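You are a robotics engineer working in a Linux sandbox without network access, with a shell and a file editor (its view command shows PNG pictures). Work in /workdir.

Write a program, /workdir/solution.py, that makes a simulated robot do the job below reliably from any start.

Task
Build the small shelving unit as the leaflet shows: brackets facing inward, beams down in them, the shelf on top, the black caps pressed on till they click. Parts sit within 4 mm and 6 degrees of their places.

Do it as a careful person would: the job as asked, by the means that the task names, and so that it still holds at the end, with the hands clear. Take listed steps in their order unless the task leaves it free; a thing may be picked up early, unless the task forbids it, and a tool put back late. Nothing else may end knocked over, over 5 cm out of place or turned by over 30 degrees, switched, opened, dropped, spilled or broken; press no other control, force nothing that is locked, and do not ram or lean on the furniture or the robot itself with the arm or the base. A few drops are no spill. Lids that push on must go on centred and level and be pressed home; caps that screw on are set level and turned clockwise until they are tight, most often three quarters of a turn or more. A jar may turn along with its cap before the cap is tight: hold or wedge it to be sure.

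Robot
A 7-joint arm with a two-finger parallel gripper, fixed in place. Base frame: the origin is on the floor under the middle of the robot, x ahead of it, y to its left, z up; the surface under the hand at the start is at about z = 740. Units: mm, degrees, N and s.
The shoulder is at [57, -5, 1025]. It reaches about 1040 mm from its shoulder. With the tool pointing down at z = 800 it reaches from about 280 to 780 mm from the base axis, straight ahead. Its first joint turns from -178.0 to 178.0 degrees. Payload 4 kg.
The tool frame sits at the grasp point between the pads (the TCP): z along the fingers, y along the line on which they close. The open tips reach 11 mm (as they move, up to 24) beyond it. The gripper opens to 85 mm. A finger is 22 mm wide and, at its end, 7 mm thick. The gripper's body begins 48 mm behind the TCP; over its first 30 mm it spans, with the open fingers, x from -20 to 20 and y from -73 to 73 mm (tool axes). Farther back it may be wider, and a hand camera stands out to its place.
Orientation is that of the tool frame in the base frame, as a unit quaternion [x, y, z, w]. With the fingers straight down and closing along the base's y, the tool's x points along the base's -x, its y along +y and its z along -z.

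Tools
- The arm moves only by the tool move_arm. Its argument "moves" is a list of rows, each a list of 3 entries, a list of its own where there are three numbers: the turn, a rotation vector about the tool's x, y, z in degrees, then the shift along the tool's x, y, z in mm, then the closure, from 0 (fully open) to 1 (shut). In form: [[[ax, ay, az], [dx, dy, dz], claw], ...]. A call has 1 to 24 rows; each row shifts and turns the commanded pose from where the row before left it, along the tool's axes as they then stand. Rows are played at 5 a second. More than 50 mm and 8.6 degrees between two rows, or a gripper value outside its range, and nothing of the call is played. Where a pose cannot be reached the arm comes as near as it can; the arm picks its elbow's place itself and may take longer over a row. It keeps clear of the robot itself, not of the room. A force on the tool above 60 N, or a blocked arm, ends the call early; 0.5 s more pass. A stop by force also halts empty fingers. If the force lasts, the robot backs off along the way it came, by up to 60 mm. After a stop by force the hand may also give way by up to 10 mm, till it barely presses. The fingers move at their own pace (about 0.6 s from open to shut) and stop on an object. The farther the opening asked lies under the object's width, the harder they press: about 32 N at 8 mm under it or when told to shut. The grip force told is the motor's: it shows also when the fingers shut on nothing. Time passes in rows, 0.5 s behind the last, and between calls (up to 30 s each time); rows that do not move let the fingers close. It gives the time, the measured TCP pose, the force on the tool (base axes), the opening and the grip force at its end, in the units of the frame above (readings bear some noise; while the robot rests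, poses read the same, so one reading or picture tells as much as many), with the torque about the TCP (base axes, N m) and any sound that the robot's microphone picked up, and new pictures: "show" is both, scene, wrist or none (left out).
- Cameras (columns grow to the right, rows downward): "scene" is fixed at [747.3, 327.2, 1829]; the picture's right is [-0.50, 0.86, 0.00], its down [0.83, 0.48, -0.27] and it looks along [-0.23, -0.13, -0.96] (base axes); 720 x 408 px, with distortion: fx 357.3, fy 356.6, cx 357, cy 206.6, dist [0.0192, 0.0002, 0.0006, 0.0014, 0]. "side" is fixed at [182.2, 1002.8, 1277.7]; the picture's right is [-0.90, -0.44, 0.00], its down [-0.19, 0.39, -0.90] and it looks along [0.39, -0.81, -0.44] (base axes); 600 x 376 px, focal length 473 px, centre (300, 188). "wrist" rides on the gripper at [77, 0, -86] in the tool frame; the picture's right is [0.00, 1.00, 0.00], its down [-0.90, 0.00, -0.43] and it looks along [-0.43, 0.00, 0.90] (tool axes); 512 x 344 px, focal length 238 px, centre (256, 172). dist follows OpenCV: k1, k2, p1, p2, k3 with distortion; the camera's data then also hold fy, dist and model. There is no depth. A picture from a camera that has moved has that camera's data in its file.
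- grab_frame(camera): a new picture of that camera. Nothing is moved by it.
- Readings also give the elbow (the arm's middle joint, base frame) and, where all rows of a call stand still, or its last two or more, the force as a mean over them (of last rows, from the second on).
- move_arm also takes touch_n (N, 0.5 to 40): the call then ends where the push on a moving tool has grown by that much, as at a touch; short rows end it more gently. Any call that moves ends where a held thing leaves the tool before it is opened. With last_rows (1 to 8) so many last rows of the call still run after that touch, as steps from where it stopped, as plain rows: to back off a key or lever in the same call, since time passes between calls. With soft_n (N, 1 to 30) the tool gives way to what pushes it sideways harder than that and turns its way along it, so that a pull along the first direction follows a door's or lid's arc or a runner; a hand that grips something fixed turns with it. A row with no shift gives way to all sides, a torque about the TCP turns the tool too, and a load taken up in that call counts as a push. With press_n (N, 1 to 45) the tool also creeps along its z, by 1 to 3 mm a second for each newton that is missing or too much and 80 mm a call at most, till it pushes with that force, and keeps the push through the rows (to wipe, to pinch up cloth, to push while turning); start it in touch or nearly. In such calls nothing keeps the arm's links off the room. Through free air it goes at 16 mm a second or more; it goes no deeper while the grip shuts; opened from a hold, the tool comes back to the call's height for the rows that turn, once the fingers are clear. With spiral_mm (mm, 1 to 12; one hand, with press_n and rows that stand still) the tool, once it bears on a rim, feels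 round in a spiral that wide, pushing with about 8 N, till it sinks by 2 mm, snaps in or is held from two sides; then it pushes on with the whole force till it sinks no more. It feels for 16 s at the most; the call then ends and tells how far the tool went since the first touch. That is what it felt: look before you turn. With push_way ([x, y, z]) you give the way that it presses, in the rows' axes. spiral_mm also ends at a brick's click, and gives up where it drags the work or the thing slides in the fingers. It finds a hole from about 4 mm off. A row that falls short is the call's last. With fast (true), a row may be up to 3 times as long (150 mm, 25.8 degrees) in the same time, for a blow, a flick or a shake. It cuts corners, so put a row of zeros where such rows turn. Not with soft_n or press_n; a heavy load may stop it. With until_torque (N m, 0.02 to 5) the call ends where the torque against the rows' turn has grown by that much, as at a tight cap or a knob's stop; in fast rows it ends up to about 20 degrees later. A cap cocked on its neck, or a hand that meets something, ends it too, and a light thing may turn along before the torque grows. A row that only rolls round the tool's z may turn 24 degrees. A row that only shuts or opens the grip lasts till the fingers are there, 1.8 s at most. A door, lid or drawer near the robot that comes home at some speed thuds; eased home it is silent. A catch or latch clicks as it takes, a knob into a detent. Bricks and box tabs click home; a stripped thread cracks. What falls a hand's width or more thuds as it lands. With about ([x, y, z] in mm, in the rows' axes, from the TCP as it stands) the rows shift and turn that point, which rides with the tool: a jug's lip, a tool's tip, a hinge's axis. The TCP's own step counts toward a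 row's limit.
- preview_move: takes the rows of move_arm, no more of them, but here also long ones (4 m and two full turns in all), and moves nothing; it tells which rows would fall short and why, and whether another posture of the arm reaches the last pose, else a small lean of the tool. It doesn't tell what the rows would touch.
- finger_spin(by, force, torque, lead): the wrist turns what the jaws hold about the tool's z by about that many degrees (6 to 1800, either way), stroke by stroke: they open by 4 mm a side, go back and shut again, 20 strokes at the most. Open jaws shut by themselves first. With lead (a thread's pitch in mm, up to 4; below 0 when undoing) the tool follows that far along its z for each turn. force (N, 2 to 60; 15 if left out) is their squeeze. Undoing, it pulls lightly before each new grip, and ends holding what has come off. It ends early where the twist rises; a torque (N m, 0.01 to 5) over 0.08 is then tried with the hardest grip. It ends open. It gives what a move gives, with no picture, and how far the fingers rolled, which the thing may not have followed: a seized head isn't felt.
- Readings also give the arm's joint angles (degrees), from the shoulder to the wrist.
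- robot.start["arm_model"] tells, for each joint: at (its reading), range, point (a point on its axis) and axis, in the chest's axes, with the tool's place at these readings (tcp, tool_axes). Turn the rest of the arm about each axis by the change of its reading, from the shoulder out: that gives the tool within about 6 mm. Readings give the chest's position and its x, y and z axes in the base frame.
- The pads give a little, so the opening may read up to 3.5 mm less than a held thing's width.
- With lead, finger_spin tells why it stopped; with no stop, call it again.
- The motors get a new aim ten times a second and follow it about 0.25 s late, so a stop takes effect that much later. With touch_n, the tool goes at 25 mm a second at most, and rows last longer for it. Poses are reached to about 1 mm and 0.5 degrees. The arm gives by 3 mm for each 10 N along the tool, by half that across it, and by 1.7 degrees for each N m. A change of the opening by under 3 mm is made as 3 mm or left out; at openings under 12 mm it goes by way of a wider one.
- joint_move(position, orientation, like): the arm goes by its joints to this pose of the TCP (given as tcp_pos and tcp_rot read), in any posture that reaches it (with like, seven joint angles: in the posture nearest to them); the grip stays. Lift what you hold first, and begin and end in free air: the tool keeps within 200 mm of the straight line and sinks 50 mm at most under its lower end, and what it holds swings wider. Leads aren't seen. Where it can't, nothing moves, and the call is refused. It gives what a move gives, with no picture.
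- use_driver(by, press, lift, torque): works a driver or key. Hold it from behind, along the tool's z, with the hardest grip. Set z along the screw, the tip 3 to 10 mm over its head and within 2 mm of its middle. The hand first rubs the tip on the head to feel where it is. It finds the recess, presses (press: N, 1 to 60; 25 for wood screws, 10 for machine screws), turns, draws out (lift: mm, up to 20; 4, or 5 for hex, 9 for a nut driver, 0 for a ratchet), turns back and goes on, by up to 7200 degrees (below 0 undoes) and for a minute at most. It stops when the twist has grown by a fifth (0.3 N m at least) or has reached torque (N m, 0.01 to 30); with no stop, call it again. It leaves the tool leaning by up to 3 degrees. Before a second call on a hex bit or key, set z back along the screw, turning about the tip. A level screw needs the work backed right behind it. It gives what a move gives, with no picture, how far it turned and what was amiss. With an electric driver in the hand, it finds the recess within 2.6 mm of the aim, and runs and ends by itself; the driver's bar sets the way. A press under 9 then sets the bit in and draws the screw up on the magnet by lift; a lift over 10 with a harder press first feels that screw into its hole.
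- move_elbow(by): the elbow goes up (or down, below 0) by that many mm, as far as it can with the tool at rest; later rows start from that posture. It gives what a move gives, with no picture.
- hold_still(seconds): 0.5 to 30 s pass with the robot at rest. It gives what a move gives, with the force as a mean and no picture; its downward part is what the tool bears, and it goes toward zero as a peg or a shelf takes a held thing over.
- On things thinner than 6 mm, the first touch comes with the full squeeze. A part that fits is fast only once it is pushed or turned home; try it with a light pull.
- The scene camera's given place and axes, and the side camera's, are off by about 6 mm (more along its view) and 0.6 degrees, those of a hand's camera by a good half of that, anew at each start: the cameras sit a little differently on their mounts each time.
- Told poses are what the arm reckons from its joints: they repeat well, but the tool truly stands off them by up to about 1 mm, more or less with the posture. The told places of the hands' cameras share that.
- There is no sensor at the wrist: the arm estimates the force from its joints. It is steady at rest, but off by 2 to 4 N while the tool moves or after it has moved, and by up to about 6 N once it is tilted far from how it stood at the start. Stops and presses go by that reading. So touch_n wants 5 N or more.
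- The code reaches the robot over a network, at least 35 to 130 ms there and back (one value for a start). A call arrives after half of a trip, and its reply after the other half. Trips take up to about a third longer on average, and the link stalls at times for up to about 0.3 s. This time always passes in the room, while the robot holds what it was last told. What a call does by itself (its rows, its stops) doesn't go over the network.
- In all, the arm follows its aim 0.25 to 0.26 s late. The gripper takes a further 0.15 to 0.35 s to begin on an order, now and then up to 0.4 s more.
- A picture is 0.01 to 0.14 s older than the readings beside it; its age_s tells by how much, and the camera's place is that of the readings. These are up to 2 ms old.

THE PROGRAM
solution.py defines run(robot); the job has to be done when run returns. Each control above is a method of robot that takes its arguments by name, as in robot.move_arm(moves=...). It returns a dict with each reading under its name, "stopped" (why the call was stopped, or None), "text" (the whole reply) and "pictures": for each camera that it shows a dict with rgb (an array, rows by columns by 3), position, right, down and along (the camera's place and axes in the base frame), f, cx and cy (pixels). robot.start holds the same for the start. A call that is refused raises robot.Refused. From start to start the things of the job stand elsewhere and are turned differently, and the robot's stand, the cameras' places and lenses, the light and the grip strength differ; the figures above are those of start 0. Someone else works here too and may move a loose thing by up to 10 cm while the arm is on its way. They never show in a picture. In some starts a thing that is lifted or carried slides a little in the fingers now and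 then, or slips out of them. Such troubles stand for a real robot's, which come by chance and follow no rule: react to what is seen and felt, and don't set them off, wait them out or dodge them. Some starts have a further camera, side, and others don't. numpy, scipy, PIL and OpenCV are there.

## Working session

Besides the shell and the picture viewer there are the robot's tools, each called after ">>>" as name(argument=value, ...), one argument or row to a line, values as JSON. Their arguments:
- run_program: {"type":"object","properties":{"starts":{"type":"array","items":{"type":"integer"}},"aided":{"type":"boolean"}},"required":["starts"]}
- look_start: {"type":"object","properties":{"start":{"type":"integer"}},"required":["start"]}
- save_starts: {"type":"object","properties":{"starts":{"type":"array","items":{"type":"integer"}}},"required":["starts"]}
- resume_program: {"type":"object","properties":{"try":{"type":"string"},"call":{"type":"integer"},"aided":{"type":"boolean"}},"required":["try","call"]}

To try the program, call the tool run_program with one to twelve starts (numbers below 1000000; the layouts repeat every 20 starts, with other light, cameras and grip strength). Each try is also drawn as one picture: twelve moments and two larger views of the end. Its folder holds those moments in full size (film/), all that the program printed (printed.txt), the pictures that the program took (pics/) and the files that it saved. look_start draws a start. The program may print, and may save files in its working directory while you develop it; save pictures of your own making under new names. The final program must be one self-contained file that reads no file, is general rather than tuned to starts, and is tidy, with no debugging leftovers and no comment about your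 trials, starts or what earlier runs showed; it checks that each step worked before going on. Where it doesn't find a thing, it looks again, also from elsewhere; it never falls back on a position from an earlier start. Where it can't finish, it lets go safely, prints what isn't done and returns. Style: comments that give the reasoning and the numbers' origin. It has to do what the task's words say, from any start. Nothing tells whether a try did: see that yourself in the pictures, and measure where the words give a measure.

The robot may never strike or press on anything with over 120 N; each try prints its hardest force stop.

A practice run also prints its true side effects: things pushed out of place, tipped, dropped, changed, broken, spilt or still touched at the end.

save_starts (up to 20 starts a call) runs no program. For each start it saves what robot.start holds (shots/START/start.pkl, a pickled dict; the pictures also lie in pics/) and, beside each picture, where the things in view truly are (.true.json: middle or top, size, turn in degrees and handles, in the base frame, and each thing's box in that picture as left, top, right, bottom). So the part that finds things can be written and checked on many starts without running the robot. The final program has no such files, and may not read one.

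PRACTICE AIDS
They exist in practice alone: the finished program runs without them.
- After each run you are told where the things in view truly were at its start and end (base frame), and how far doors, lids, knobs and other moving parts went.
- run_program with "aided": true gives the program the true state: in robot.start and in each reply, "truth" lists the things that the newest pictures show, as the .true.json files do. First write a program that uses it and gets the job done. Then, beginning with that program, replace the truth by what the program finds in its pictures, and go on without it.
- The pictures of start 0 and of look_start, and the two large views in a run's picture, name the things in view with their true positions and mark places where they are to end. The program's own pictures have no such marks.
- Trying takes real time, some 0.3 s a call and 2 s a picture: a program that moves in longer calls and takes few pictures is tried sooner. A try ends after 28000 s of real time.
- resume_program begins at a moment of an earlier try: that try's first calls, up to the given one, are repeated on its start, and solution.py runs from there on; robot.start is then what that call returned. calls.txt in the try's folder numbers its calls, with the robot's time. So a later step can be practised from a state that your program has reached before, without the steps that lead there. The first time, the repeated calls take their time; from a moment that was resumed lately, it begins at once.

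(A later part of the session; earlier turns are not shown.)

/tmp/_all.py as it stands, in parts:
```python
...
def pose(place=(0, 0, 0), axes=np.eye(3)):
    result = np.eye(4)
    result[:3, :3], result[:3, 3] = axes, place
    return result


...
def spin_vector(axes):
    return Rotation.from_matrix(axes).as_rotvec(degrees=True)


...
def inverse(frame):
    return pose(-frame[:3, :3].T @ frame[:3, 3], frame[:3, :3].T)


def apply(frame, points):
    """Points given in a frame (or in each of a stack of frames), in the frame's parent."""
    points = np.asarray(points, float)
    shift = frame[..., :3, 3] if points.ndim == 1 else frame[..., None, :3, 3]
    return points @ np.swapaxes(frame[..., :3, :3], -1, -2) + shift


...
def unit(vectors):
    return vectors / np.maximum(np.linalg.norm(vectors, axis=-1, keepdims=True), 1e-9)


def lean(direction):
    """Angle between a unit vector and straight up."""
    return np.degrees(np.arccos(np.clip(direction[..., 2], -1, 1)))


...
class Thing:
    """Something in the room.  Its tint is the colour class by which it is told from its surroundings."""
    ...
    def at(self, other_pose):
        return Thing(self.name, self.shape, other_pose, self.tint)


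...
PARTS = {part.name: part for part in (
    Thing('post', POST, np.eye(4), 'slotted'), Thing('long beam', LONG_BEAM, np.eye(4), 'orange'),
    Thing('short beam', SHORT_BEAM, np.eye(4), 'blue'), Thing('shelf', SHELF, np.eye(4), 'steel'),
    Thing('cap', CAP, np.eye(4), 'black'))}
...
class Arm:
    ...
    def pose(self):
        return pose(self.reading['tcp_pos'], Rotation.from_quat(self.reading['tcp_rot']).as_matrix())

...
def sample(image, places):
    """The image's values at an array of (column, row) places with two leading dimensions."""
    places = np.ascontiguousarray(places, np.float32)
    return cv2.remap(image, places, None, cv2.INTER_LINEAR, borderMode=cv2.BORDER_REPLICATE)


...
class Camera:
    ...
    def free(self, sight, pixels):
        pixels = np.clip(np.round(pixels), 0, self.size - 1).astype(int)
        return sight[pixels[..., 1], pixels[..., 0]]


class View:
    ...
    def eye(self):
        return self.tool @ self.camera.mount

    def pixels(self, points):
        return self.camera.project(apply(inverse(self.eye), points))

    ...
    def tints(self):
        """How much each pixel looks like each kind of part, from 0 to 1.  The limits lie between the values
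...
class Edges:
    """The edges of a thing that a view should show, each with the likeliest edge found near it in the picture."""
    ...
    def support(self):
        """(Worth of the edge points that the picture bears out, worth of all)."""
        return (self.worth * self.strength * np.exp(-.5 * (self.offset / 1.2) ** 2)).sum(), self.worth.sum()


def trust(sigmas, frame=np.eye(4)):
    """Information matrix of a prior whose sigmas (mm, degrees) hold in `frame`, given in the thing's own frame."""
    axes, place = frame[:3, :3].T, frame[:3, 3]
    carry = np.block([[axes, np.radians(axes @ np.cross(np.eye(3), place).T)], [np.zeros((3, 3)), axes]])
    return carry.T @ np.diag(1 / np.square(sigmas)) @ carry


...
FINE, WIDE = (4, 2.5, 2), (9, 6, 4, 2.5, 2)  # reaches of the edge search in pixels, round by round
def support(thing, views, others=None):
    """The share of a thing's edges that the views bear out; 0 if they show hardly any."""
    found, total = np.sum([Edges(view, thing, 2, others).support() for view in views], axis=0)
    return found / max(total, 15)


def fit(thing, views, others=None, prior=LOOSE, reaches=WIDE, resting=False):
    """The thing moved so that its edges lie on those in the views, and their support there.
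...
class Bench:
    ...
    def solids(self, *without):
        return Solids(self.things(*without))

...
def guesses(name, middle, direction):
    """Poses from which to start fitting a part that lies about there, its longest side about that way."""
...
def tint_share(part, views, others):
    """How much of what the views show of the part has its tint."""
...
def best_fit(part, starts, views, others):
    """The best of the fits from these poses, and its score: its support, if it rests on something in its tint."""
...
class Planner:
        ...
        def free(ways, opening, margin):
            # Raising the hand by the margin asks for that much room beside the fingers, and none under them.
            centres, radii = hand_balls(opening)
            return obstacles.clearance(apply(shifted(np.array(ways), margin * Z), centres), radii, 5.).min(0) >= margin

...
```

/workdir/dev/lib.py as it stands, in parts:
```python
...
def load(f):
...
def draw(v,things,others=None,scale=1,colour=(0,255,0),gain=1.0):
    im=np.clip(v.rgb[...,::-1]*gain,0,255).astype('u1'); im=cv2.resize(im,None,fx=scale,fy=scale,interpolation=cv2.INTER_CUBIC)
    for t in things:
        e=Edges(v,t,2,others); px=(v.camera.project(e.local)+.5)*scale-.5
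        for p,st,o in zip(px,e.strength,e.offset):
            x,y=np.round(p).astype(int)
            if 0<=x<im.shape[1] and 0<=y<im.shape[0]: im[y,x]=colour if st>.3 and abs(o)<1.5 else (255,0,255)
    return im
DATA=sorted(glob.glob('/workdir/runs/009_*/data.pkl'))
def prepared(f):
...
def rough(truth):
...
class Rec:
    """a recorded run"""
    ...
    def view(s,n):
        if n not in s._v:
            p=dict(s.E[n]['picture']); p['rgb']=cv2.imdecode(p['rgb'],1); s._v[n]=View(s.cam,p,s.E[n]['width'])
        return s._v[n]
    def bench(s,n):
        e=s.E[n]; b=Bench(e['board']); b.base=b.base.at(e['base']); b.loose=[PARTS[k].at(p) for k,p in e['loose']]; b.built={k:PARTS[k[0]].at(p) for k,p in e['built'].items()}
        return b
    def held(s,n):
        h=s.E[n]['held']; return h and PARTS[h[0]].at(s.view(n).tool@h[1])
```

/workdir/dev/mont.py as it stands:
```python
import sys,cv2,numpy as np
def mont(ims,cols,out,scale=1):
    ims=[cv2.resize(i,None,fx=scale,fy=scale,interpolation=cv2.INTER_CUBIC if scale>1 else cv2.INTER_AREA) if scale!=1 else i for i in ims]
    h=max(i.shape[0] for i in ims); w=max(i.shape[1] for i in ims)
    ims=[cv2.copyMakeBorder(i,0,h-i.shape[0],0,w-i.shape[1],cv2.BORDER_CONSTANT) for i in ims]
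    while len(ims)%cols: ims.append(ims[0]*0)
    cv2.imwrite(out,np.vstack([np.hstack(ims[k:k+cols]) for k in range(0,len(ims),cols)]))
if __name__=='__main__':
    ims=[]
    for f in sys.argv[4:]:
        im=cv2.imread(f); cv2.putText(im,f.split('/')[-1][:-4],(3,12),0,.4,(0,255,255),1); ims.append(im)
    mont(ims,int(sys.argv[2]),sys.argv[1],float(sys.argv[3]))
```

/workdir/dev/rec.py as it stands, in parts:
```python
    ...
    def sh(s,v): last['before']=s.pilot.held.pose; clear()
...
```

```bash
cd /workdir; cat > dev/h1.py <<'E'
from lib import *
def slide_fit(held,grasp,view,others,s,sig):
    down=unit(view.tool[2,:3]*[-1,0,-1]); F=pose(axes=np.c_[np.cross(Y,down),Y,down])
    start=Thing(held.name,held.shape,view.tool@pose(s*down)@grasp)
    found,share=fit(start,[view],others,trust(sig,inverse(grasp)@F),FINE)
    D=inverse(F)@inverse(view.tool)@found.pose@inverse(grasp)@F
    return share,np.r_[D[:3,3],spin_vector(D[:3,:3])]
for name in sys.argv[1:]:
    R=Rec(name); grasp=None
    for n,e in enumerate(R.E):
        if not e['held']: grasp=None; continue
        v=R.view(n); h=R.held(n); sh=h.shape.corners; mid=(sh.min(0)+sh.max(0))/2
        first=grasp is None
        if first: grasp=e['held'][1]; print(h.name); k=0
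        k+=1
        if k>6: continue
        c=apply(v.tool@grasp,mid)
        tr=[t for t in e['truth'] if t['name'].endswith(h.name)]
        d=None
        if tr:
            t=min(tr,key=lambda t:np.linalg.norm(c-t['centre'])); d=(np.array(t['centre'])-c)
        others=R.bench(n).solids()
        s0,_=slide_fit(h,grasp,v,others,0,[.25,.3,.25,.15,.15,.2])
        r=[slide_fit(h,grasp,v,others,s,[.25,.3,4,.15,.15,.2]) for s in (0,4,8)]
        print('  v%d true dz %5.1f  H0 %.2f  H1'%(n,d[2] if d is not None else 99,s0),' '.join('%.2f/%.1f'%(a,b[2]) for a,b in r),max(r,key=lambda x:x[0])[1].round(1))
E
python3 dev/h1.py 012_start20 012_start17 011_start17
```

```text
post
  v18 true dz  -0.4  H0 0.74  H1 0.75/-0.2 0.66/1.7 0.50/8.7 [ 0.   0.1 -0.2 -0.   0.   0. ]
post
  v31 true dz  -0.1  H0 0.73  H1 0.73/-0.1 0.68/1.8 0.52/7.4 [ 0.   0.  -0.1 -0.   0.   0. ]
  v32 true dz  -0.8  H0 0.78  H1 0.78/0.1 0.72/1.7 0.51/8.4 [ 0.1  0.   0.1 -0.   0.   0. ]
  v33 true dz  -0.3  H0 0.77  H1 0.77/0.1 0.71/1.7 0.51/7.1 [ 0.1  0.   0.1 -0.   0.   0. ]
  v34 true dz   0.2  H0 0.76  H1 0.76/-0.1 0.71/1.7 0.53/6.5 [ 0.1  0.1 -0.1 -0.   0.   0. ]
  v35 true dz  -0.2  H0 0.69  H1 0.69/0.1 0.63/1.7 0.44/8.7 [ 0.  -0.   0.1 -0.   0.   0. ]
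post
  v40 true dz  -0.8  H0 0.73  H1 0.74/-0.3 0.74/-0.2 0.46/8.2 [ 0.   0.  -0.3 -0.  -0.   0. ]
post
  v57 true dz  -0.3  H0 0.57  H1 0.59/-0.3 0.35/4.7 0.20/7.8 [-0.1  0.  -0.3 -0.   0.   0.1]
  v58 true dz  -1.6  H0 0.60  H1 0.66/0.6 0.56/3.2 0.39/5.1 [ 0.  -0.1  0.6 -0.  -0.   0. ]
post
  v62 true dz  -0.4  H0 0.87  H1 0.87/0.0 0.78/1.5 0.67/5.4 [ 0.1  0.1  0.  -0.   0.1  0. ]
  v63 true dz  -0.4  H0 0.74  H1 0.73/0.1 0.70/1.7 0.51/7.5 [ 0.   0.1  0.1 -0.   0.   0. ]
  v64 true dz  -0.8  H0 0.80  H1 0.80/0.1 0.73/1.6 0.55/7.2 [ 0.   0.1  0.1 -0.   0.   0. ]
post
  v69 true dz  -0.4  H0 0.69  H1 0.69/-0.2 0.58/1.5 0.44/7.8 [ 0.  -0.1 -0.2  0.1  0.  -0. ]
  v70 true dz  -0.3  H0 0.84  H1 0.86/-0.4 0.81/0.7 0.55/7.9 [ 0.  -0.1 -0.4  0.   0.   0. ]
  v71 true dz   0.0  H0 0.88  H1 0.88/-0.1 0.88/0.3 0.58/7.3 [ 0.  -0.1 -0.1  0.   0.   0. ]
  v72 true dz  -0.3  H0 0.79  H1 0.79/-0.1 0.61/3.1 0.52/6.5 [ 0.  -0.1 -0.1  0.   0.   0. ]
post
  v116 true dz  -0.3  H0 0.69  H1 0.69/-0.1 0.58/2.2 0.46/6.6 [ 0.  -0.1 -0.1  0.   0.  -0. ]
  v117 true dz  -0.5  H0 0.68  H1 0.68/-0.1 0.62/1.6 0.43/6.5 [ 0.1  0.  -0.1 -0.   0.   0. ]
  v118 true dz  -0.6  H0 0.66  H1 0.66/-0.1 0.60/1.6 0.42/6.7 [ 0.1  0.  -0.1 -0.   0.   0. ]
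  v119 true dz  -0.4  H0 0.60  H1 0.62/-0.3 0.53/1.7 0.45/7.2 [ 0.   0.1 -0.3 -0.   0.   0. ]
  v120 true dz  -0.8  H0 0.62  H1 0.62/-0.1 0.58/1.6 0.42/6.5 [ 0.1  0.1 -0.1 -0.   0.   0. ]
  v121 true dz  -0.2  H0 0.65  H1 0.65/-0.1 0.60/1.5 0.43/6.0 [ 0.1  0.1 -0.1 -0.   0.   0. ]
long beam
  v127 true dz   0.4  H0 0.82  H1 0.91/-1.8 0.76/0.9 0.71/2.2 [ 0.   0.1 -1.8 -0.   0.   0.1]
  v128 true dz  -1.3  H0 0.81  H1 0.93/1.9 0.91/2.0 0.71/8.2 [ 0.   0.1  1.9 -0.1  0.  -0. ]
long beam
  v132 true dz  -0.5  H0 0.56  H1 0.60/-1.2 0.51/4.0 0.58/9.1 [-0.1 -0.  -1.2 -0.  -0.  -0. ]
  v133 true dz   0.1  H0 0.68  H1 0.68/-0.2 0.13/4.0 0.12/8.1 [ 0.  -0.  -0.2  0.   0.  -0. ]
long beam
  v137 true dz  -0.2  H0 0.94  H1 0.95/0.8 0.95/1.2 0.93/1.5 [-0.  -0.   1.2  0.   0.   0.1]
  v138 true dz  -0.6  H0 0.92  H1 0.93/0.9 0.93/1.3 0.93/1.7 [-0.  -0.   1.3  0.   0.   0.2]
  v139 true dz  -2.8  H0 0.79  H1 0.85/3.4 0.85/4.3 0.85/5.1 [ 0.   0.1  4.3 -0.   0.   0.2]
  v140 true dz  -5.1  H0 0.62  H1 0.88/5.6 0.90/6.2 0.90/6.8 [ 0.   0.1  6.8 -0.   0.   0.2]
  v141 true dz  -4.9  H0 0.62  H1 0.90/5.6 0.91/6.2 0.91/6.8 [0.  0.1 6.8 0.  0.  0.2]
  v142 true dz  -5.5  H0 0.72  H1 0.76/1.7 0.85/6.8 0.86/7.8 [ 0.   0.2  7.8 -0.   0.   0.2]
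long beam
  v147 true dz  -0.3  H0 0.78  H1 0.78/1.1 0.78/1.9 0.77/2.7 [ 0.  -0.1  1.9  0.   0.  -0. ]
  v148 true dz  -1.4  H0 0.86  H1 0.94/2.6 0.93/2.9 0.94/3.4 [ 0.  -0.2  3.4  0.   0.  -0.1]
  v149 true dz  -1.9  H0 0.86  H1 0.93/2.5 0.93/2.9 0.94/3.3 [-0.  -0.1  3.3  0.   0.  -0.1]
  v150 true dz  -3.2  H0 0.72  H1 0.94/4.5 0.94/4.9 0.94/5.4 [-0.  -0.1  5.4  0.   0.  -0.1]
  v151 true dz  -3.3  H0 0.68  H1 0.93/4.4 0.93/4.8 0.94/5.3 [-0.  -0.1  5.3  0.   0.  -0.1]
  v152 true dz  -2.9  H0 0.72  H1 0.95/4.3 0.96/4.7 0.94/5.1 [ 0.  -0.1  4.7 -0.  -0.  -0.1]
short beam
  v166 true dz  -0.4  H0 0.78  H1 0.78/0.0 0.60/2.7 0.61/3.7 [-0.1 -0.   0.   0.  -0.   0. ]
  v167 true dz  -0.1  H0 0.91  H1 0.91/-0.0 0.91/0.0 0.78/2.3 [-0.1  0.  -0.  -0.  -0.   0. ]
  v168 true dz   0.1  H0 0.92  H1 0.92/-0.0 0.92/0.1 0.77/2.3 [-0.1  0.  -0.  -0.  -0.   0. ]
  v169 true dz  -0.4  H0 0.70  H1 0.70/0.0 0.63/2.5 0.54/5.0 [-0.  0.  0. -0. -0. -0.]
short beam
  v174 true dz  -0.2  H0 0.78  H1 0.78/0.1 0.78/0.3 0.61/3.9 [-0.   0.   0.1 -0.  -0.   0.1]
  v175 true dz  -0.7  H0 0.91  H1 0.91/0.1 0.91/0.1 0.70/3.9 [ 0.   0.1  0.1 -0.  -0.   0.1]
  v176 true dz  -0.5  H0 0.69  H1 0.69/-0.1 0.61/2.3 0.50/6.2 [-0.   0.1 -0.1 -0.  -0.   0.1]
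shelf
  v181 true dz  -0.1  H0 0.78  H1 0.78/-0.2 0.47/4.4 0.46/7.7 [ 0.1 -0.2 -0.2  0.  -0.  -0.1]
  v182 true dz  -0.5  H0 0.78  H1 0.78/-0.3 0.43/3.7 0.39/7.1 [-0.1 -0.2 -0.3  0.  -0.  -0.1]
  v183 true dz  -0.5  H0 0.77  H1 0.77/-0.4 0.42/2.8 0.39/6.6 [-0.1 -0.2 -0.4  0.  -0.  -0. ]
cap
  v188 true dz  -0.6  H0 0.74  H1 0.80/0.7 0.79/1.0 0.25/8.0 [-0.  -0.   0.7  0.  -0.   0. ]
  v189 true dz  -0.4  H0 0.78  H1 0.82/0.5 0.37/4.5 0.46/6.4 [-0.   0.   0.5 -0.  -0.  -0. ]
cap
  v193 true dz  -0.4  H0 0.78  H1 0.84/0.6 0.18/3.5 0.05/8.1 [ 0.   0.   0.6 -0.   0.   0. ]
  v194 true dz   0.3  H0 0.80  H1 0.89/-1.0 0.24/3.9 0.31/10.1 [-0.  0. -1.  0.  0.  0.]
cap
  v198 true dz  -0.5  H0 0.15  H1 0.83/-2.6 0.28/4.2 0.44/10.3 [ 0.  -0.  -2.6 -0.   0.  -0. ]
  v199 true dz  -1.0  H0 0.31  H1 0.89/1.3 0.11/3.4 0.21/9.0 [ 0.   0.   1.3  0.   0.  -0. ]
cap
  v203 true dz  -0.5  H0 0.85  H1 0.87/0.4 0.24/4.2 0.18/6.4 [-0.  -0.   0.4 -0.   0.   0. ]
  v204 true dz   0.9  H0 0.83  H1 0.85/-1.0 0.85/-0.8 0.02/7.7 [ 0.1 -0.  -0.8  0.   0.   0. ]
  v205 true dz   1.4  H0 0.83  H1 0.86/-0.9 0.86/-0.8 0.15/12.0 [ 0.  -0.  -0.9  0.   0.  -0. ]
cap
  v209 true dz  -0.5  H0 0.82  H1 0.83/0.5 0.84/0.6 0.08/8.1 [ 0.   0.   0.6 -0.   0.   0. ]
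  v210 true dz  -6.9  H0 0.40  H1 0.41/-0.4 0.45/3.1 0.73/6.8 [ 0.  -0.   6.8  0.   0.  -0. ]
  v211 true dz  -7.3  H0 0.02  H1 0.03/-0.3 0.84/6.6 0.84/6.6 [ 0.  -0.   6.6 -0.   0.   0. ]
  v212 true dz  -7.4  H0 0.01  H1 0.01/-0.0 0.83/6.5 0.83/6.6 [ 0.  -0.   6.6 -0.   0.   0. ]
  v213 true dz  -7.4  H0 0.02  H1 0.02/-0.3 0.52/3.6 0.84/6.5 [ 0.  -0.   6.5 -0.   0.   0. ]
  v214 true dz  -7.5  H0 0.02  H1 0.36/-2.3 0.83/6.5 0.84/6.6 [ 0.  -0.   6.6 -0.   0.   0. ]
cap
  v18 true dz   0.8  H0 0.68  H1 0.67/-0.1 0.57/0.8 0.12/9.4 [ 0.  -0.  -0.1  0.   0.  -0. ]
  v19 true dz  -2.0  H0 0.05  H1 0.58/2.4 0.58/2.5 0.13/8.9 [-0.   0.   2.5 -0.   0.  -0. ]
  v20 true dz  -2.7  H0 0.06  H1 0.76/2.5 0.76/2.5 0.24/8.8 [ 0.   0.   2.5 -0.   0.   0. ]
  v21 true dz  -1.9  H0 0.06  H1 0.74/2.6 0.74/2.6 0.23/9.4 [ 0.   0.   2.6 -0.   0.   0. ]
post
  v25 true dz  -0.8  H0 0.80  H1 0.85/-0.8 0.74/1.0 0.57/7.4 [ 0.  -0.  -0.8  0.   0.   0. ]
  v26 true dz  -0.1  H0 0.80  H1 0.85/-0.8 0.82/-0.5 0.49/7.6 [ 0.   0.  -0.8 -0.   0.   0. ]
  v27 true dz  -0.4  H0 0.71  H1 0.79/-0.8 0.57/2.4 0.47/8.4 [ 0.   0.  -0.8 -0.   0.   0. ]
post
  v32 true dz  -0.5  H0 0.77  H1 0.81/-0.7 0.69/1.0 0.51/8.6 [-0.   0.2 -0.7 -0.1  0.   0. ]
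  v33 true dz  -0.4  H0 0.79  H1 0.84/-0.7 0.74/0.8 0.48/7.4 [ 0.   0.2 -0.7 -0.1  0.   0. ]
  v34 true dz  -0.4  H0 0.78  H1 0.82/-0.7 0.61/2.5 0.47/7.5 [ 0.   0.2 -0.7 -0.1  0.   0. ]
post
  v39 true dz  -0.1  H0 0.80  H1 0.81/-0.4 0.72/1.1 0.55/7.5 [ 0.  -0.  -0.4  0.   0.   0. ]
  v40 true dz  -0.8  H0 0.90  H1 0.90/-0.4 0.86/0.4 0.54/7.2 [ 0.   0.  -0.4  0.   0.   0. ]
  v41 true dz  -0.3  H0 0.89  H1 0.89/-0.4 0.85/0.4 0.54/6.6 [ 0.   0.  -0.4  0.   0.   0. ]
  v42 true dz  -0.3  H0 0.80  H1 0.81/-0.4 0.67/1.8 0.47/7.1 [ 0.   0.1 -0.4 -0.   0.   0. ]
post
  v47 true dz  -0.2  H0 0.73  H1 0.82/-0.9 0.65/2.2 0.52/8.2 [ 0.   0.1 -0.9 -0.   0.   0. ]
  v48 true dz  -0.1  H0 0.82  H1 0.89/-0.9 0.87/-0.7 0.53/7.4 [ 0.   0.1 -0.9 -0.1  0.   0. ]
  v49 true dz  -0.5  H0 0.83  H1 0.89/-0.9 0.89/-0.9 0.53/7.5 [ 0.   0.1 -0.9 -0.   0.   0. ]
  v50 true dz  -0.4  H0 0.68  H1 0.76/-0.9 0.65/0.8 0.44/7.5 [ 0.   0.1 -0.9 -0.   0.   0. ]
long beam
  v55 true dz  -0.1  H0 0.89  H1 0.89/0.4 0.87/8.7 0.86/9.4 [-0.   0.3  0.4 -0.   0.   0.1]
  v56 true dz  -0.1  H0 0.91  H1 0.90/0.5 0.84/8.0 0.84/8.8 [-0.   0.3  0.5 -0.  -0.   0. ]
  v57 true dz   0.1  H0 0.91  H1 0.88/0.6 0.85/8.0 0.85/8.9 [-0.   0.3  0.6 -0.   0.   0. ]
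  v58 true dz  -0.5  H0 0.90  H1 0.91/0.5 0.85/7.8 0.87/8.7 [-0.   0.2  0.5 -0.  -0.   0. ]
  v59 true dz  -0.7  H0 0.84  H1 0.84/0.2 0.82/7.4 0.81/8.3 [-0.   0.1  0.2 -0.  -0.   0. ]
long beam
  v64 true dz  -0.9  H0 0.89  H1 0.90/0.5 0.83/7.4 0.84/8.7 [ 0.   0.2  0.5 -0.   0.   0.1]
  v65 true dz  -1.0  H0 0.96  H1 0.96/0.3 0.96/0.7 0.95/1.2 [ 0.   0.2  0.3 -0.   0.   0. ]
  v66 true dz  -1.0  H0 0.95  H1 0.95/0.3 0.95/0.7 0.94/1.1 [ 0.   0.2  0.3 -0.   0.   0. ]
  v67 true dz  -0.7  H0 0.95  H1 0.96/0.3 0.96/0.7 0.96/1.1 [ 0.   0.2  1.1 -0.   0.   0. ]
short beam
  v72 true dz  -0.9  H0 0.82  H1 0.82/-0.2 0.82/-0.1 0.70/2.8 [-0.   0.2 -0.1 -0.  -0.   0. ]
  v73 true dz  -3.4  H0 0.80  H1 0.84/1.1 0.91/2.4 0.82/4.3 [-0.   0.2  2.4 -0.  -0.   0.1]
  v74 true dz  -4.0  H0 0.61  H1 0.60/-0.2 0.76/3.6 0.58/7.9 [-0.   0.2  3.6 -0.  -0.   0. ]
  v75 true dz  -3.8  H0 0.63  H1 0.85/2.8 0.84/3.5 0.82/4.9 [ 0.   0.2  2.8 -0.  -0.   0. ]
  v76 true dz  -3.7  H0 0.61  H1 0.91/3.5 0.90/3.5 0.90/3.8 [ 0.   0.2  3.5 -0.   0.   0. ]
  v77 true dz  -3.7  H0 0.60  H1 0.90/3.5 0.91/3.6 0.84/4.6 [ 0.   0.2  3.6 -0.  -0.   0. ]
cap
  v18 true dz  -0.4  H0 0.73  H1 0.82/-0.9 0.17/2.5 0.16/8.3 [ 0.   0.  -0.9  0.   0.  -0. ]
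  v19 true dz  -0.5  H0 0.75  H1 0.85/-0.9 0.85/-0.8 0.14/8.8 [ 0.   0.  -0.9  0.   0.  -0. ]
post
  v23 true dz  -0.8  H0 0.80  H1 0.84/-0.9 0.78/0.2 0.56/8.3 [ 0.   0.1 -0.9  0.   0.   0. ]
post
  v38 true dz  -0.7  H0 0.73  H1 0.77/-0.7 0.64/1.5 0.51/6.4 [-0.   0.3 -0.7 -0.1  0.   0. ]
  v39 true dz  -0.8  H0 0.79  H1 0.83/-0.7 0.72/0.8 0.47/8.2 [ 0.   0.3 -0.7 -0.1  0.   0. ]
  v40 true dz  -0.3  H0 0.77  H1 0.79/-0.6 0.71/0.9 0.47/6.8 [ 0.   0.3 -0.6 -0.1  0.   0. ]
  v41 true dz  -0.4  H0 0.73  H1 0.76/-0.7 0.58/2.4 0.45/8.0 [ 0.   0.2 -0.7 -0.1  0.   0. ]
post
  v46 true dz  -0.6  H0 0.73  H1 0.79/-0.8 0.57/4.0 0.53/6.3 [-0.   0.2 -0.8 -0.  -0.   0. ]
  v47 true dz  -0.5  H0 0.73  H1 0.76/-0.8 0.69/0.8 0.45/8.0 [ 0.   0.2 -0.8 -0.   0.   0. ]
  v48 true dz  -0.6  H0 0.76  H1 0.80/-0.8 0.73/0.7 0.48/8.4 [ 0.   0.2 -0.8 -0.1  0.   0. ]
  v49 true dz  -0.8  H0 0.75  H1 0.80/-0.8 0.73/0.7 0.48/8.4 [ 0.   0.2 -0.8 -0.1  0.   0. ]
  v50 true dz  -0.5  H0 0.76  H1 0.80/-0.8 0.73/0.7 0.48/8.4 [ 0.   0.2 -0.8 -0.1  0.   0. ]
  v51 true dz  -0.4  H0 0.76  H1 0.81/-0.8 0.58/2.9 0.51/8.5 [ 0.   0.2 -0.8 -0.   0.   0. ]
post
  v56 true dz  -0.8  H0 0.77  H1 0.83/-0.7 0.71/1.0 0.53/7.4 [ 0.   0.1 -0.7 -0.   0.   0. ]
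  v57 true dz  -3.6  H0 0.74  H1 0.89/2.1 0.89/2.1 0.71/5.6 [ 0.   0.2  2.1 -0.1  0.   0. ]
  v58 true dz  -3.3  H0 0.75  H1 0.92/2.1 0.92/2.2 0.72/5.5 [ 0.   0.2  2.1 -0.1  0.   0. ]
  v59 true dz  -3.2  H0 0.75  H1 0.91/2.1 0.91/2.2 0.72/5.5 [ 0.   0.2  2.1 -0.1  0.   0. ]
  v60 true dz  -3.6  H0 0.76  H1 0.76/0.0 0.82/2.0 0.64/5.7 [ 0.   0.2  2.  -0.   0.   0. ]
```

```bash
cd /workdir; cat > dev/h2.py <<'E'
from lib import *
ims=[]
for name,n in (('012_start17',56),('012_start20',138),('012_start20',142),('012_start20',211)):
    R=Rec(name); v=R.view(n); h=R.held(n); h=Thing(h.name,h.shape,h.pose)
    ims.append(draw(v,[h],R.bench(n).solids(),2,gain=1.2))
cv2.imwrite('v/a.png',np.vstack([np.hstack(ims[:2]),np.hstack(ims[2:])]))
E
python3 dev/h2.py
```

```text
(no output)
```

View /workdir/v/a.png

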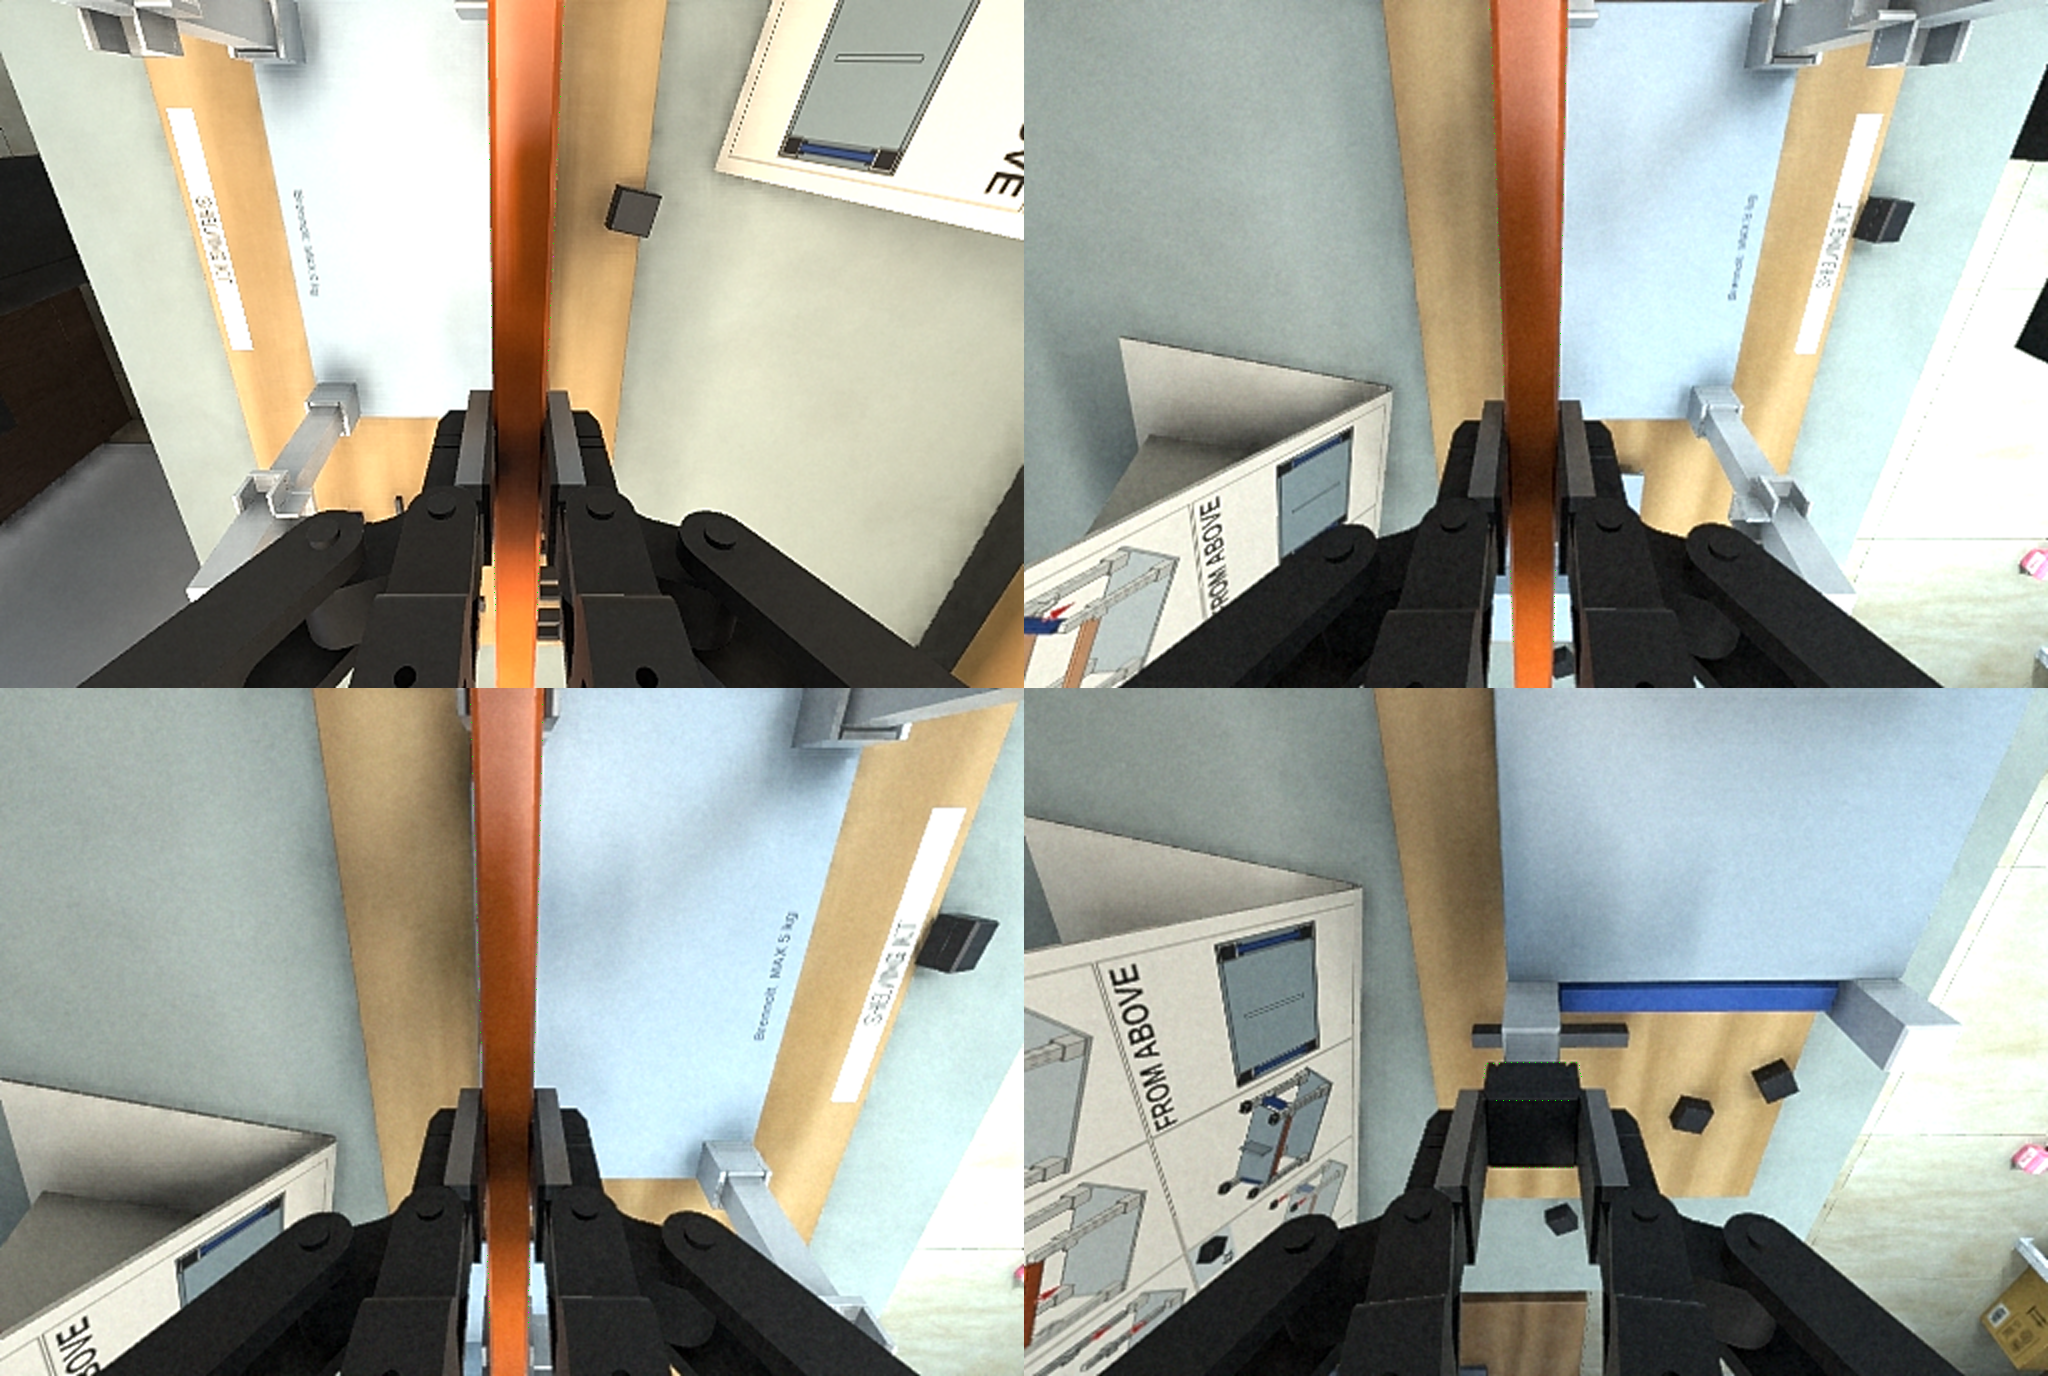

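```bash
cd /workdir; cat dev/t9.py; cat dev/mont.py; python3 - <<'E'
import pickle,glob
for f in sorted(glob.glob('runs/009_*/data.pkl')):
    D=pickle.load(open(f,'rb')); print(f,[e.get('tag') for e in D['log']][9:])
    break
E
```

```text
from lib import *
ims=[]
for f in DATA[int(sys.argv[1]):int(sys.argv[2])]:
    st,s,cam,V,truth,bench=prepared(f)
    if len(V)<11: continue
    bench.loose=[PARTS[n].at(p) for n,p in pickle.load(open(f'/tmp/loose{st}.pkl','rb'))]
    R=rough(truth); out=[]
    for k,r in enumerate(R):
        W=[v for v in V if v.tag.startswith(f'{k} ')]
        if not W or 'post'==r.name[-4:]: continue
        p=min(bench.loose,key=lambda p:np.linalg.norm(r.pose[:3,3]-p.pose[:3,3])); S=bench.solids(p)
        long=p.pose[:3,{'shelf':1}.get(p.name,0)]
        q,sc=best_fit(p,[p.pose]+guesses(p.name,p.pose[:3,3],long),W,S); d=q.pose[:3,3]-r.pose[:3,3]
        out.append('%s %.1f/%.1f t%d/%d %.2f'%(p.name[:5],np.linalg.norm(d[:2]),d[2],round(lean(q.pose[:3,2])),r.tilt,sc))
        if p.name=='cap':
            for v in W:
                im=crop(v,[q],S,q.pose[:3,3],(32,32),2,1.6); cv2.putText(im,f'{st} {r.tilt}',(2,10),0,.35,(0,255,255)); ims.append(im)
            pickle.dump((q.pose,r.tilt,sc),open(f'/tmp/cap_{st}_{k}.pkl','wb'))
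    print(st,' | '.join(out))
mont(ims,8,f'/tmp/c{sys.argv[1]}.png',1)
import sys,cv2,numpy as np
def mont(ims,cols,out,scale=1):
    ims=[cv2.resize(i,None,fx=scale,fy=scale,interpolation=cv2.INTER_CUBIC if scale>1 else cv2.INTER_AREA) if scale!=1 else i for i in ims]
    h=max(i.shape[0] for i in ims); w=max(i.shape[1] for i in ims)
    ims=[cv2.copyMakeBorder(i,0,h-i.shape[0],0,w-i.shape[1],cv2.BORDER_CONSTANT) for i in ims]
    while len(ims)%cols: ims.append(ims[0]*0)
    cv2.imwrite(out,np.vstack([np.hstack(ims[k:k+cols]) for k in range(0,len(ims),cols)]))
if __name__=='__main__':
    ims=[]
    for f in sys.argv[4:]:
        im=cv2.imread(f); cv2.putText(im,f.split('/')[-1][:-4],(3,12),0,.4,(0,255,255),1); ims.append(im)
    mont(ims,int(sys.argv[2]),sys.argv[1],float(sys.argv[3]))
runs/009_start110/data.pkl ['survey', 'survey', '5 long beam', '5 long beam', '3 shelving post', '3 shelving post', '4 long beam', '4 long beam', '0 shelving post', '0 shelving post', '6 short beam', '6 short beam', '7 short beam', '7 short beam', '11 post cap', '11 post cap', '12 post cap', '12 post cap', '8 steel shelf', '8 steel shelf', '10 post cap', '10 post cap', '9 post cap', '9 post cap']
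```

```bash
cd /workdir; ls /tmp/cap_* | wc -l; cat > dev/c1.py <<'E'
from lib import *
# gather cap face samples: (view, cap pose, side, open?)
S=[]
def add(v,T,opens,tag):
    # opens: direction (world) of the open face
    for side in (1,-1):
        middle=apply(T,side*8*Z); slant=unit(v.eye[:3,3]-middle)@T[:3,2]*side
        if slant<.3: continue
        g=np.stack(np.broadcast_arrays(np.arange(-14.,14.1,.5)[:,None],np.arange(-14.,14.1,.5),side*8),-1)
        px=v.pixels(apply(T,g.reshape(-1,3)))
        if v.camera.free(v.sight,px).mean()<.8: continue
        S.append(dict(patch=sample(v.rgb.astype('f4'),px.reshape(57,57,2)),open=(T[:3,2]*side)@opens>0,slant=slant,tag=tag,eye=apply(inverse(T),v.eye[:3,3])*[1,1,side],faint=v.faint))
for f in DATA:
    st,s,cam,V,truth,bench=prepared(f)
    for g in glob.glob(f'/tmp/cap_{st}_*.pkl'):
        k=int(g[:-4].split('_')[-1]); T,tilt,sc=pickle.load(open(g,'rb'))
        for v in V:
            if v.tag.startswith(f'{k} '): add(v,T,Z if tilt>90 else -Z,f'{st}')
R=Rec('012_start20')
for a,b,sign in ((185,188,-1),(190,193,-1),(195,198,1),(200,203,1),(206,209,1)):
    T=[p for k,p in R.E[b-1]['loose'] if k=='cap']; c=apply(R.view(b).tool,R.E[b]['held'][1][:3,3]); T=min(T,key=lambda p:np.linalg.norm(p[:2,3]-c[:2]))
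    for n in range(a,b): add(R.view(n),T,-T[:3,2]*sign,f'v{n}')
pickle.dump(S,open('/tmp/faces.pkl','wb'))
S.sort(key=lambda s:(s['open'],s['slant']))
ims=[]
for s in S:
    p=s['patch']; im=np.clip(p[...,::-1]*110/max(np.percentile(p[8:-8,8:-8],95),20),0,255).astype('u1'); im=cv2.resize(im,None,fx=2,fy=2)
    cv2.putText(im,f"{s['tag']} {'O' if s['open'] else 'c'} {s['slant']:.1f}",(2,9),0,.33,(0,255,255)); ims.append(im)
print(len(S),sum(s['open'] for s in S))
mont(ims,13,'v/a.png')
E
python3 dev/c1.py
```

```text
36
84 11
```

View /workdir/v/a.png

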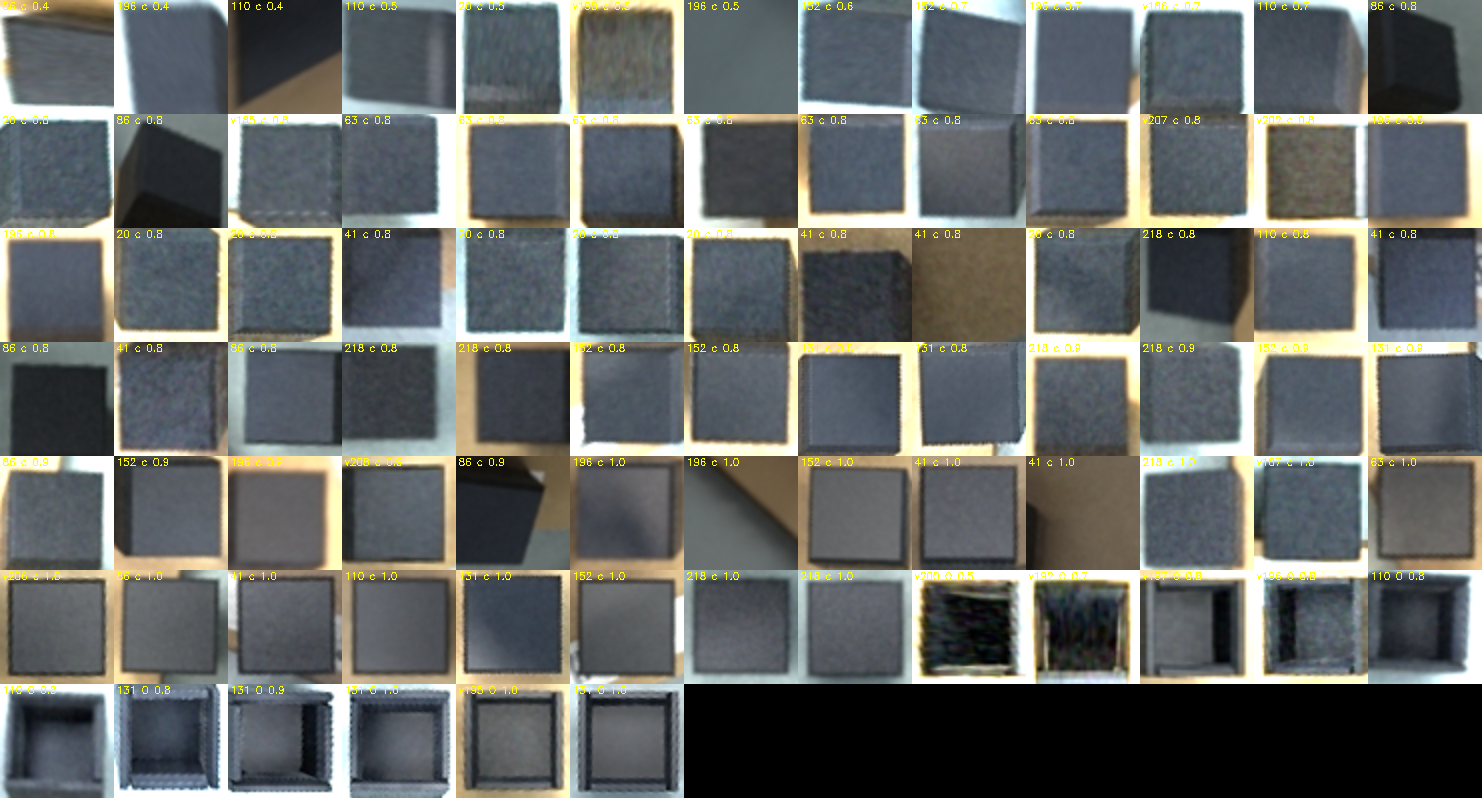

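```bash
cd /workdir; cat > dev/c0.py <<'E'
from lib import *
for f in DATA[int(sys.argv[1])::2]:
    st,s,cam,V,truth,bench=prepared(f)
    R=rough(truth)
    for g in glob.glob(f'/tmp/cap_{st}_*.pkl'):
        k=int(g[:-4].split('_')[-1]); T,tilt,sc=pickle.load(open(g,'rb'))
        W=[v for v in V if v.tag.startswith(f'{k} ')]
        p=PARTS['cap'].at(T); bench.loose=[r for n,r in enumerate(R) if n!=k]
        q,sc=best_fit(p,[p.pose]+guesses('cap',R[k].pose[:3,3],X),W,bench.solids())
        print(st,k,(q.pose[:3,3]-R[k].pose[:3,3]).round(1),round(lean(q.pose[:3,2])),tilt,round(sc,2))
        if sc>.4: pickle.dump((q.pose,tilt,sc),open(g,'wb'))
        else: os.remove(g)
E
(python3 dev/c0.py 0 & python3 dev/c0.py 1; wait); python3 dev/c1.py; cat > dev/c2.py <<'E'
import pickle,numpy as np,cv2
S=pickle.load(open('/tmp/faces.pkl','rb'))
def valley(p,lim,half=12):
    g=np.log(cv2.GaussianBlur(p.mean(2),(0,0),.8)+10); c=28; out=[]
    for a in (g,g.T):
        pr=a[c-lim:c+lim+1,c-half:c+half+1].mean(1)
        d=np.minimum(np.maximum.accumulate(pr),np.maximum.accumulate(pr[::-1])[::-1])-pr
        out.append(d.max())
    return out
for lim in (20,21,22,23):
    print(lim)
    for o in (False,True):
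        r=sorted([(round(float(np.mean(valley(s['patch'],lim))),3),round(float(max(valley(s['patch'],lim))),2),s['tag'],round(float(s['slant']),1)) for s in S if s['open']==o and s['slant']>.45])
        print('  ',o,r[-6:] if not o else r[:6])
E
python3 dev/c2.py
```

```text
131 9 [-0.4  1.4  0.6] 0 180 0.78
131 11 [-0.6  0.3  0.6] 0 0 0.7
131 12 [0.7 1.3 0.6] 0 180 0.64
131 10 [-0.8  0.6  0.6] 0 0 0.75
20 12 [-0.9  0.9  0.2] 0 0 0.7
20 10 [-1.   0.2  0.2] 0 0 0.79
20 11 [-0.9  0.1  1.2] 28 30 0.66
20 9 [-0.4 -0.1  1.3] 4 0 0.73
41 12 [ 0.6 -0.4  0.5] 0 0 0.7
41 10 [ 0.8 -1.2  0.5] 0 0 0.51
41 11 [ 0.6 -1.8  0.5] 0 0 0.55
41 9 [0.1 0.6 0.5] 0 0 0.0
86 12 [2.1 1.6 0.5] 0 0 0.37
86 11 [0.7 1.6 0.1] 29 29 0.3
86 9 [-0.5  2.   0.5] 0 0 0.42
86 10 [1.8 0.3 0.5] 0 0 0.59
110 12 [1.4 0.7 0.8] 0 0 0.53
110 10 [-0.1  0.   0.8] 0 0 0.81
110 9 [-0.8  0.6  0.9] 30 30 0.48
110 11 [0.2 0.3 0.8] 0 180 0.61
152 12 [0.1 0.8 0.4] 0 0 0.75
152 10 [-1.2  0.9  0.4] 0 0 0.68
152 9 [-0.4  0.5  0. ] 21 18 0.5
152 11 [0.3 0.7 0.4] 0 0 0.8
196 12 [-2.2 -1.2  0.7] 0 0 0.69
196 9 [ 1.1 -1.7  0.5] 25 27 0.0
196 11 [-1.2 -0.8  0.9] 25 27 0.68
196 10 [-1.3 -0.5  0.7] 0 0 0.68
218 10 [ 0.4 -0.8  0.8] 0 0 0.68
218 11 [1.4 0.7 0.8] 0 0 0.44
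218 9 [-0.1 -0.2  0.8] 0 0 0.46
218 12 [1.3 1.6 0.3] 25 26 0.44
63 12 [ 0.1 -0.9  0.4] 0 0 0.69
63 9 [-0.8 -0.8  0.4] 0 0 0.61
63 10 [-0.9 -1.5  0.4] 0 0 0.65
63 11 [-1.2 -0.8  0.4] 0 0 0.74
77 11
20
   False [(0.06, 0.09, '86', 0.8), (0.071, 0.1, '20', 0.5), (0.072, 0.07, '218', 0.9), (0.076, 0.14, '110', 0.8), (0.087, 0.15, '196', 0.9), (0.088, 0.13, '20', 0.8)]
   True [(0.011, 0.02, '131', 1.0), (0.096, 0.13, 'v195', 1.0), (0.27, 0.45, '131', 1.0), (0.309, 0.34, '131', 0.8), (0.375, 0.52, '110', 0.8), (0.432, 0.58, 'v192', 0.7)]
21
   False [(0.088, 0.13, '20', 0.8), (0.096, 0.11, '218', 1.0), (0.097, 0.11, '152', 0.7), (0.116, 0.17, '110', 0.8), (0.141, 0.22, 'v202', 0.8), (0.161, 0.29, '196', 0.9)]
   True [(0.353, 0.4, 'v195', 1.0), (0.364, 0.38, '131', 1.0), (0.381, 0.52, '131', 1.0), (0.41, 0.52, '110', 0.8), (0.463, 0.49, '131', 0.8), (0.488, 0.58, 'v192', 0.7)]
22
   False [(0.14, 0.19, '86', 0.9), (0.15, 0.27, '63', 0.8), (0.151, 0.17, '110', 0.8), (0.161, 0.29, '196', 0.9), (0.205, 0.33, '218', 1.0), (0.307, 0.56, 'v202', 0.8)]
   True [(0.482, 0.52, '131', 1.0), (0.543, 0.63, '110', 0.8), (0.632, 1.14, '131', 0.9), (0.637, 0.69, 'v195', 1.0), (0.638, 0.71, '131', 0.8), (0.691, 0.72, 'v192', 0.7)]
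23
   False [(0.194, 0.21, 'v207', 0.8), (0.197, 0.21, '63', 0.8), (0.201, 0.35, '63', 0.8), (0.222, 0.29, '131', 0.8), (0.25, 0.42, '218', 1.0), (0.481, 0.88, 'v202', 0.8)]
   True [(0.596, 0.68, '131', 1.0), (0.673, 0.73, '110', 0.8), (0.734, 0.79, '131', 0.8), (0.74, 0.78, 'v195', 1.0), (0.769, 1.15, '131', 0.9), (0.858, 0.95, '131', 1.0)]
```

```bash
cd /workdir; cat > dev/a1.py <<'E'
from lib import *
R=Rec('012_start20'); ims=[]
b=R.bench(231)
for n in (230,231,232,233,234,235):
    v=R.view(n)
    ims.append(draw(v,[b.built['long beam',0],b.built['long beam',1]],b.solids(),1))
    print(n,[np.round(Edges(v,b.built['long beam',k],2,b.solids(b.built['long beam',k])).support()) for k in (0,1)])
b=R.bench(74)
for n in (74,75):
    v=R.view(n); p=b.loose[0]; print(p.name,np.round(Edges(v,p,2,b.solids(p)).support()))
    ims.append(draw(v,[p],b.solids(p),1))
V=[R.view(74),R.view(75)]
print(tint_share(p,V,b.solids(p)), fit(p,V,b.solids(p))[1], best_fit(p,[p.pose],V,b.solids(p))[1])
ims.append(cv2.cvtColor((V[0].tints['slotted']*255).astype('u1'),8))
mont(ims,3,'v/a.png')
E
python3 dev/a1.py
```

```text
230 [array([ 4., 77.]), array([0., 0.])]
231 [array([0., 6.]), array([0., 5.])]
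232 [array([1., 5.]), array([1., 5.])]
233 [array([ 0., 53.]), array([0., 2.])]
234 [array([0., 4.]), array([0., 5.])]
235 [array([0., 4.]), array([0., 5.])]
post [45. 60.]
post [ 94. 146.]
0.23581347906249434 0.7081564160959842 0.20344528807521486
```

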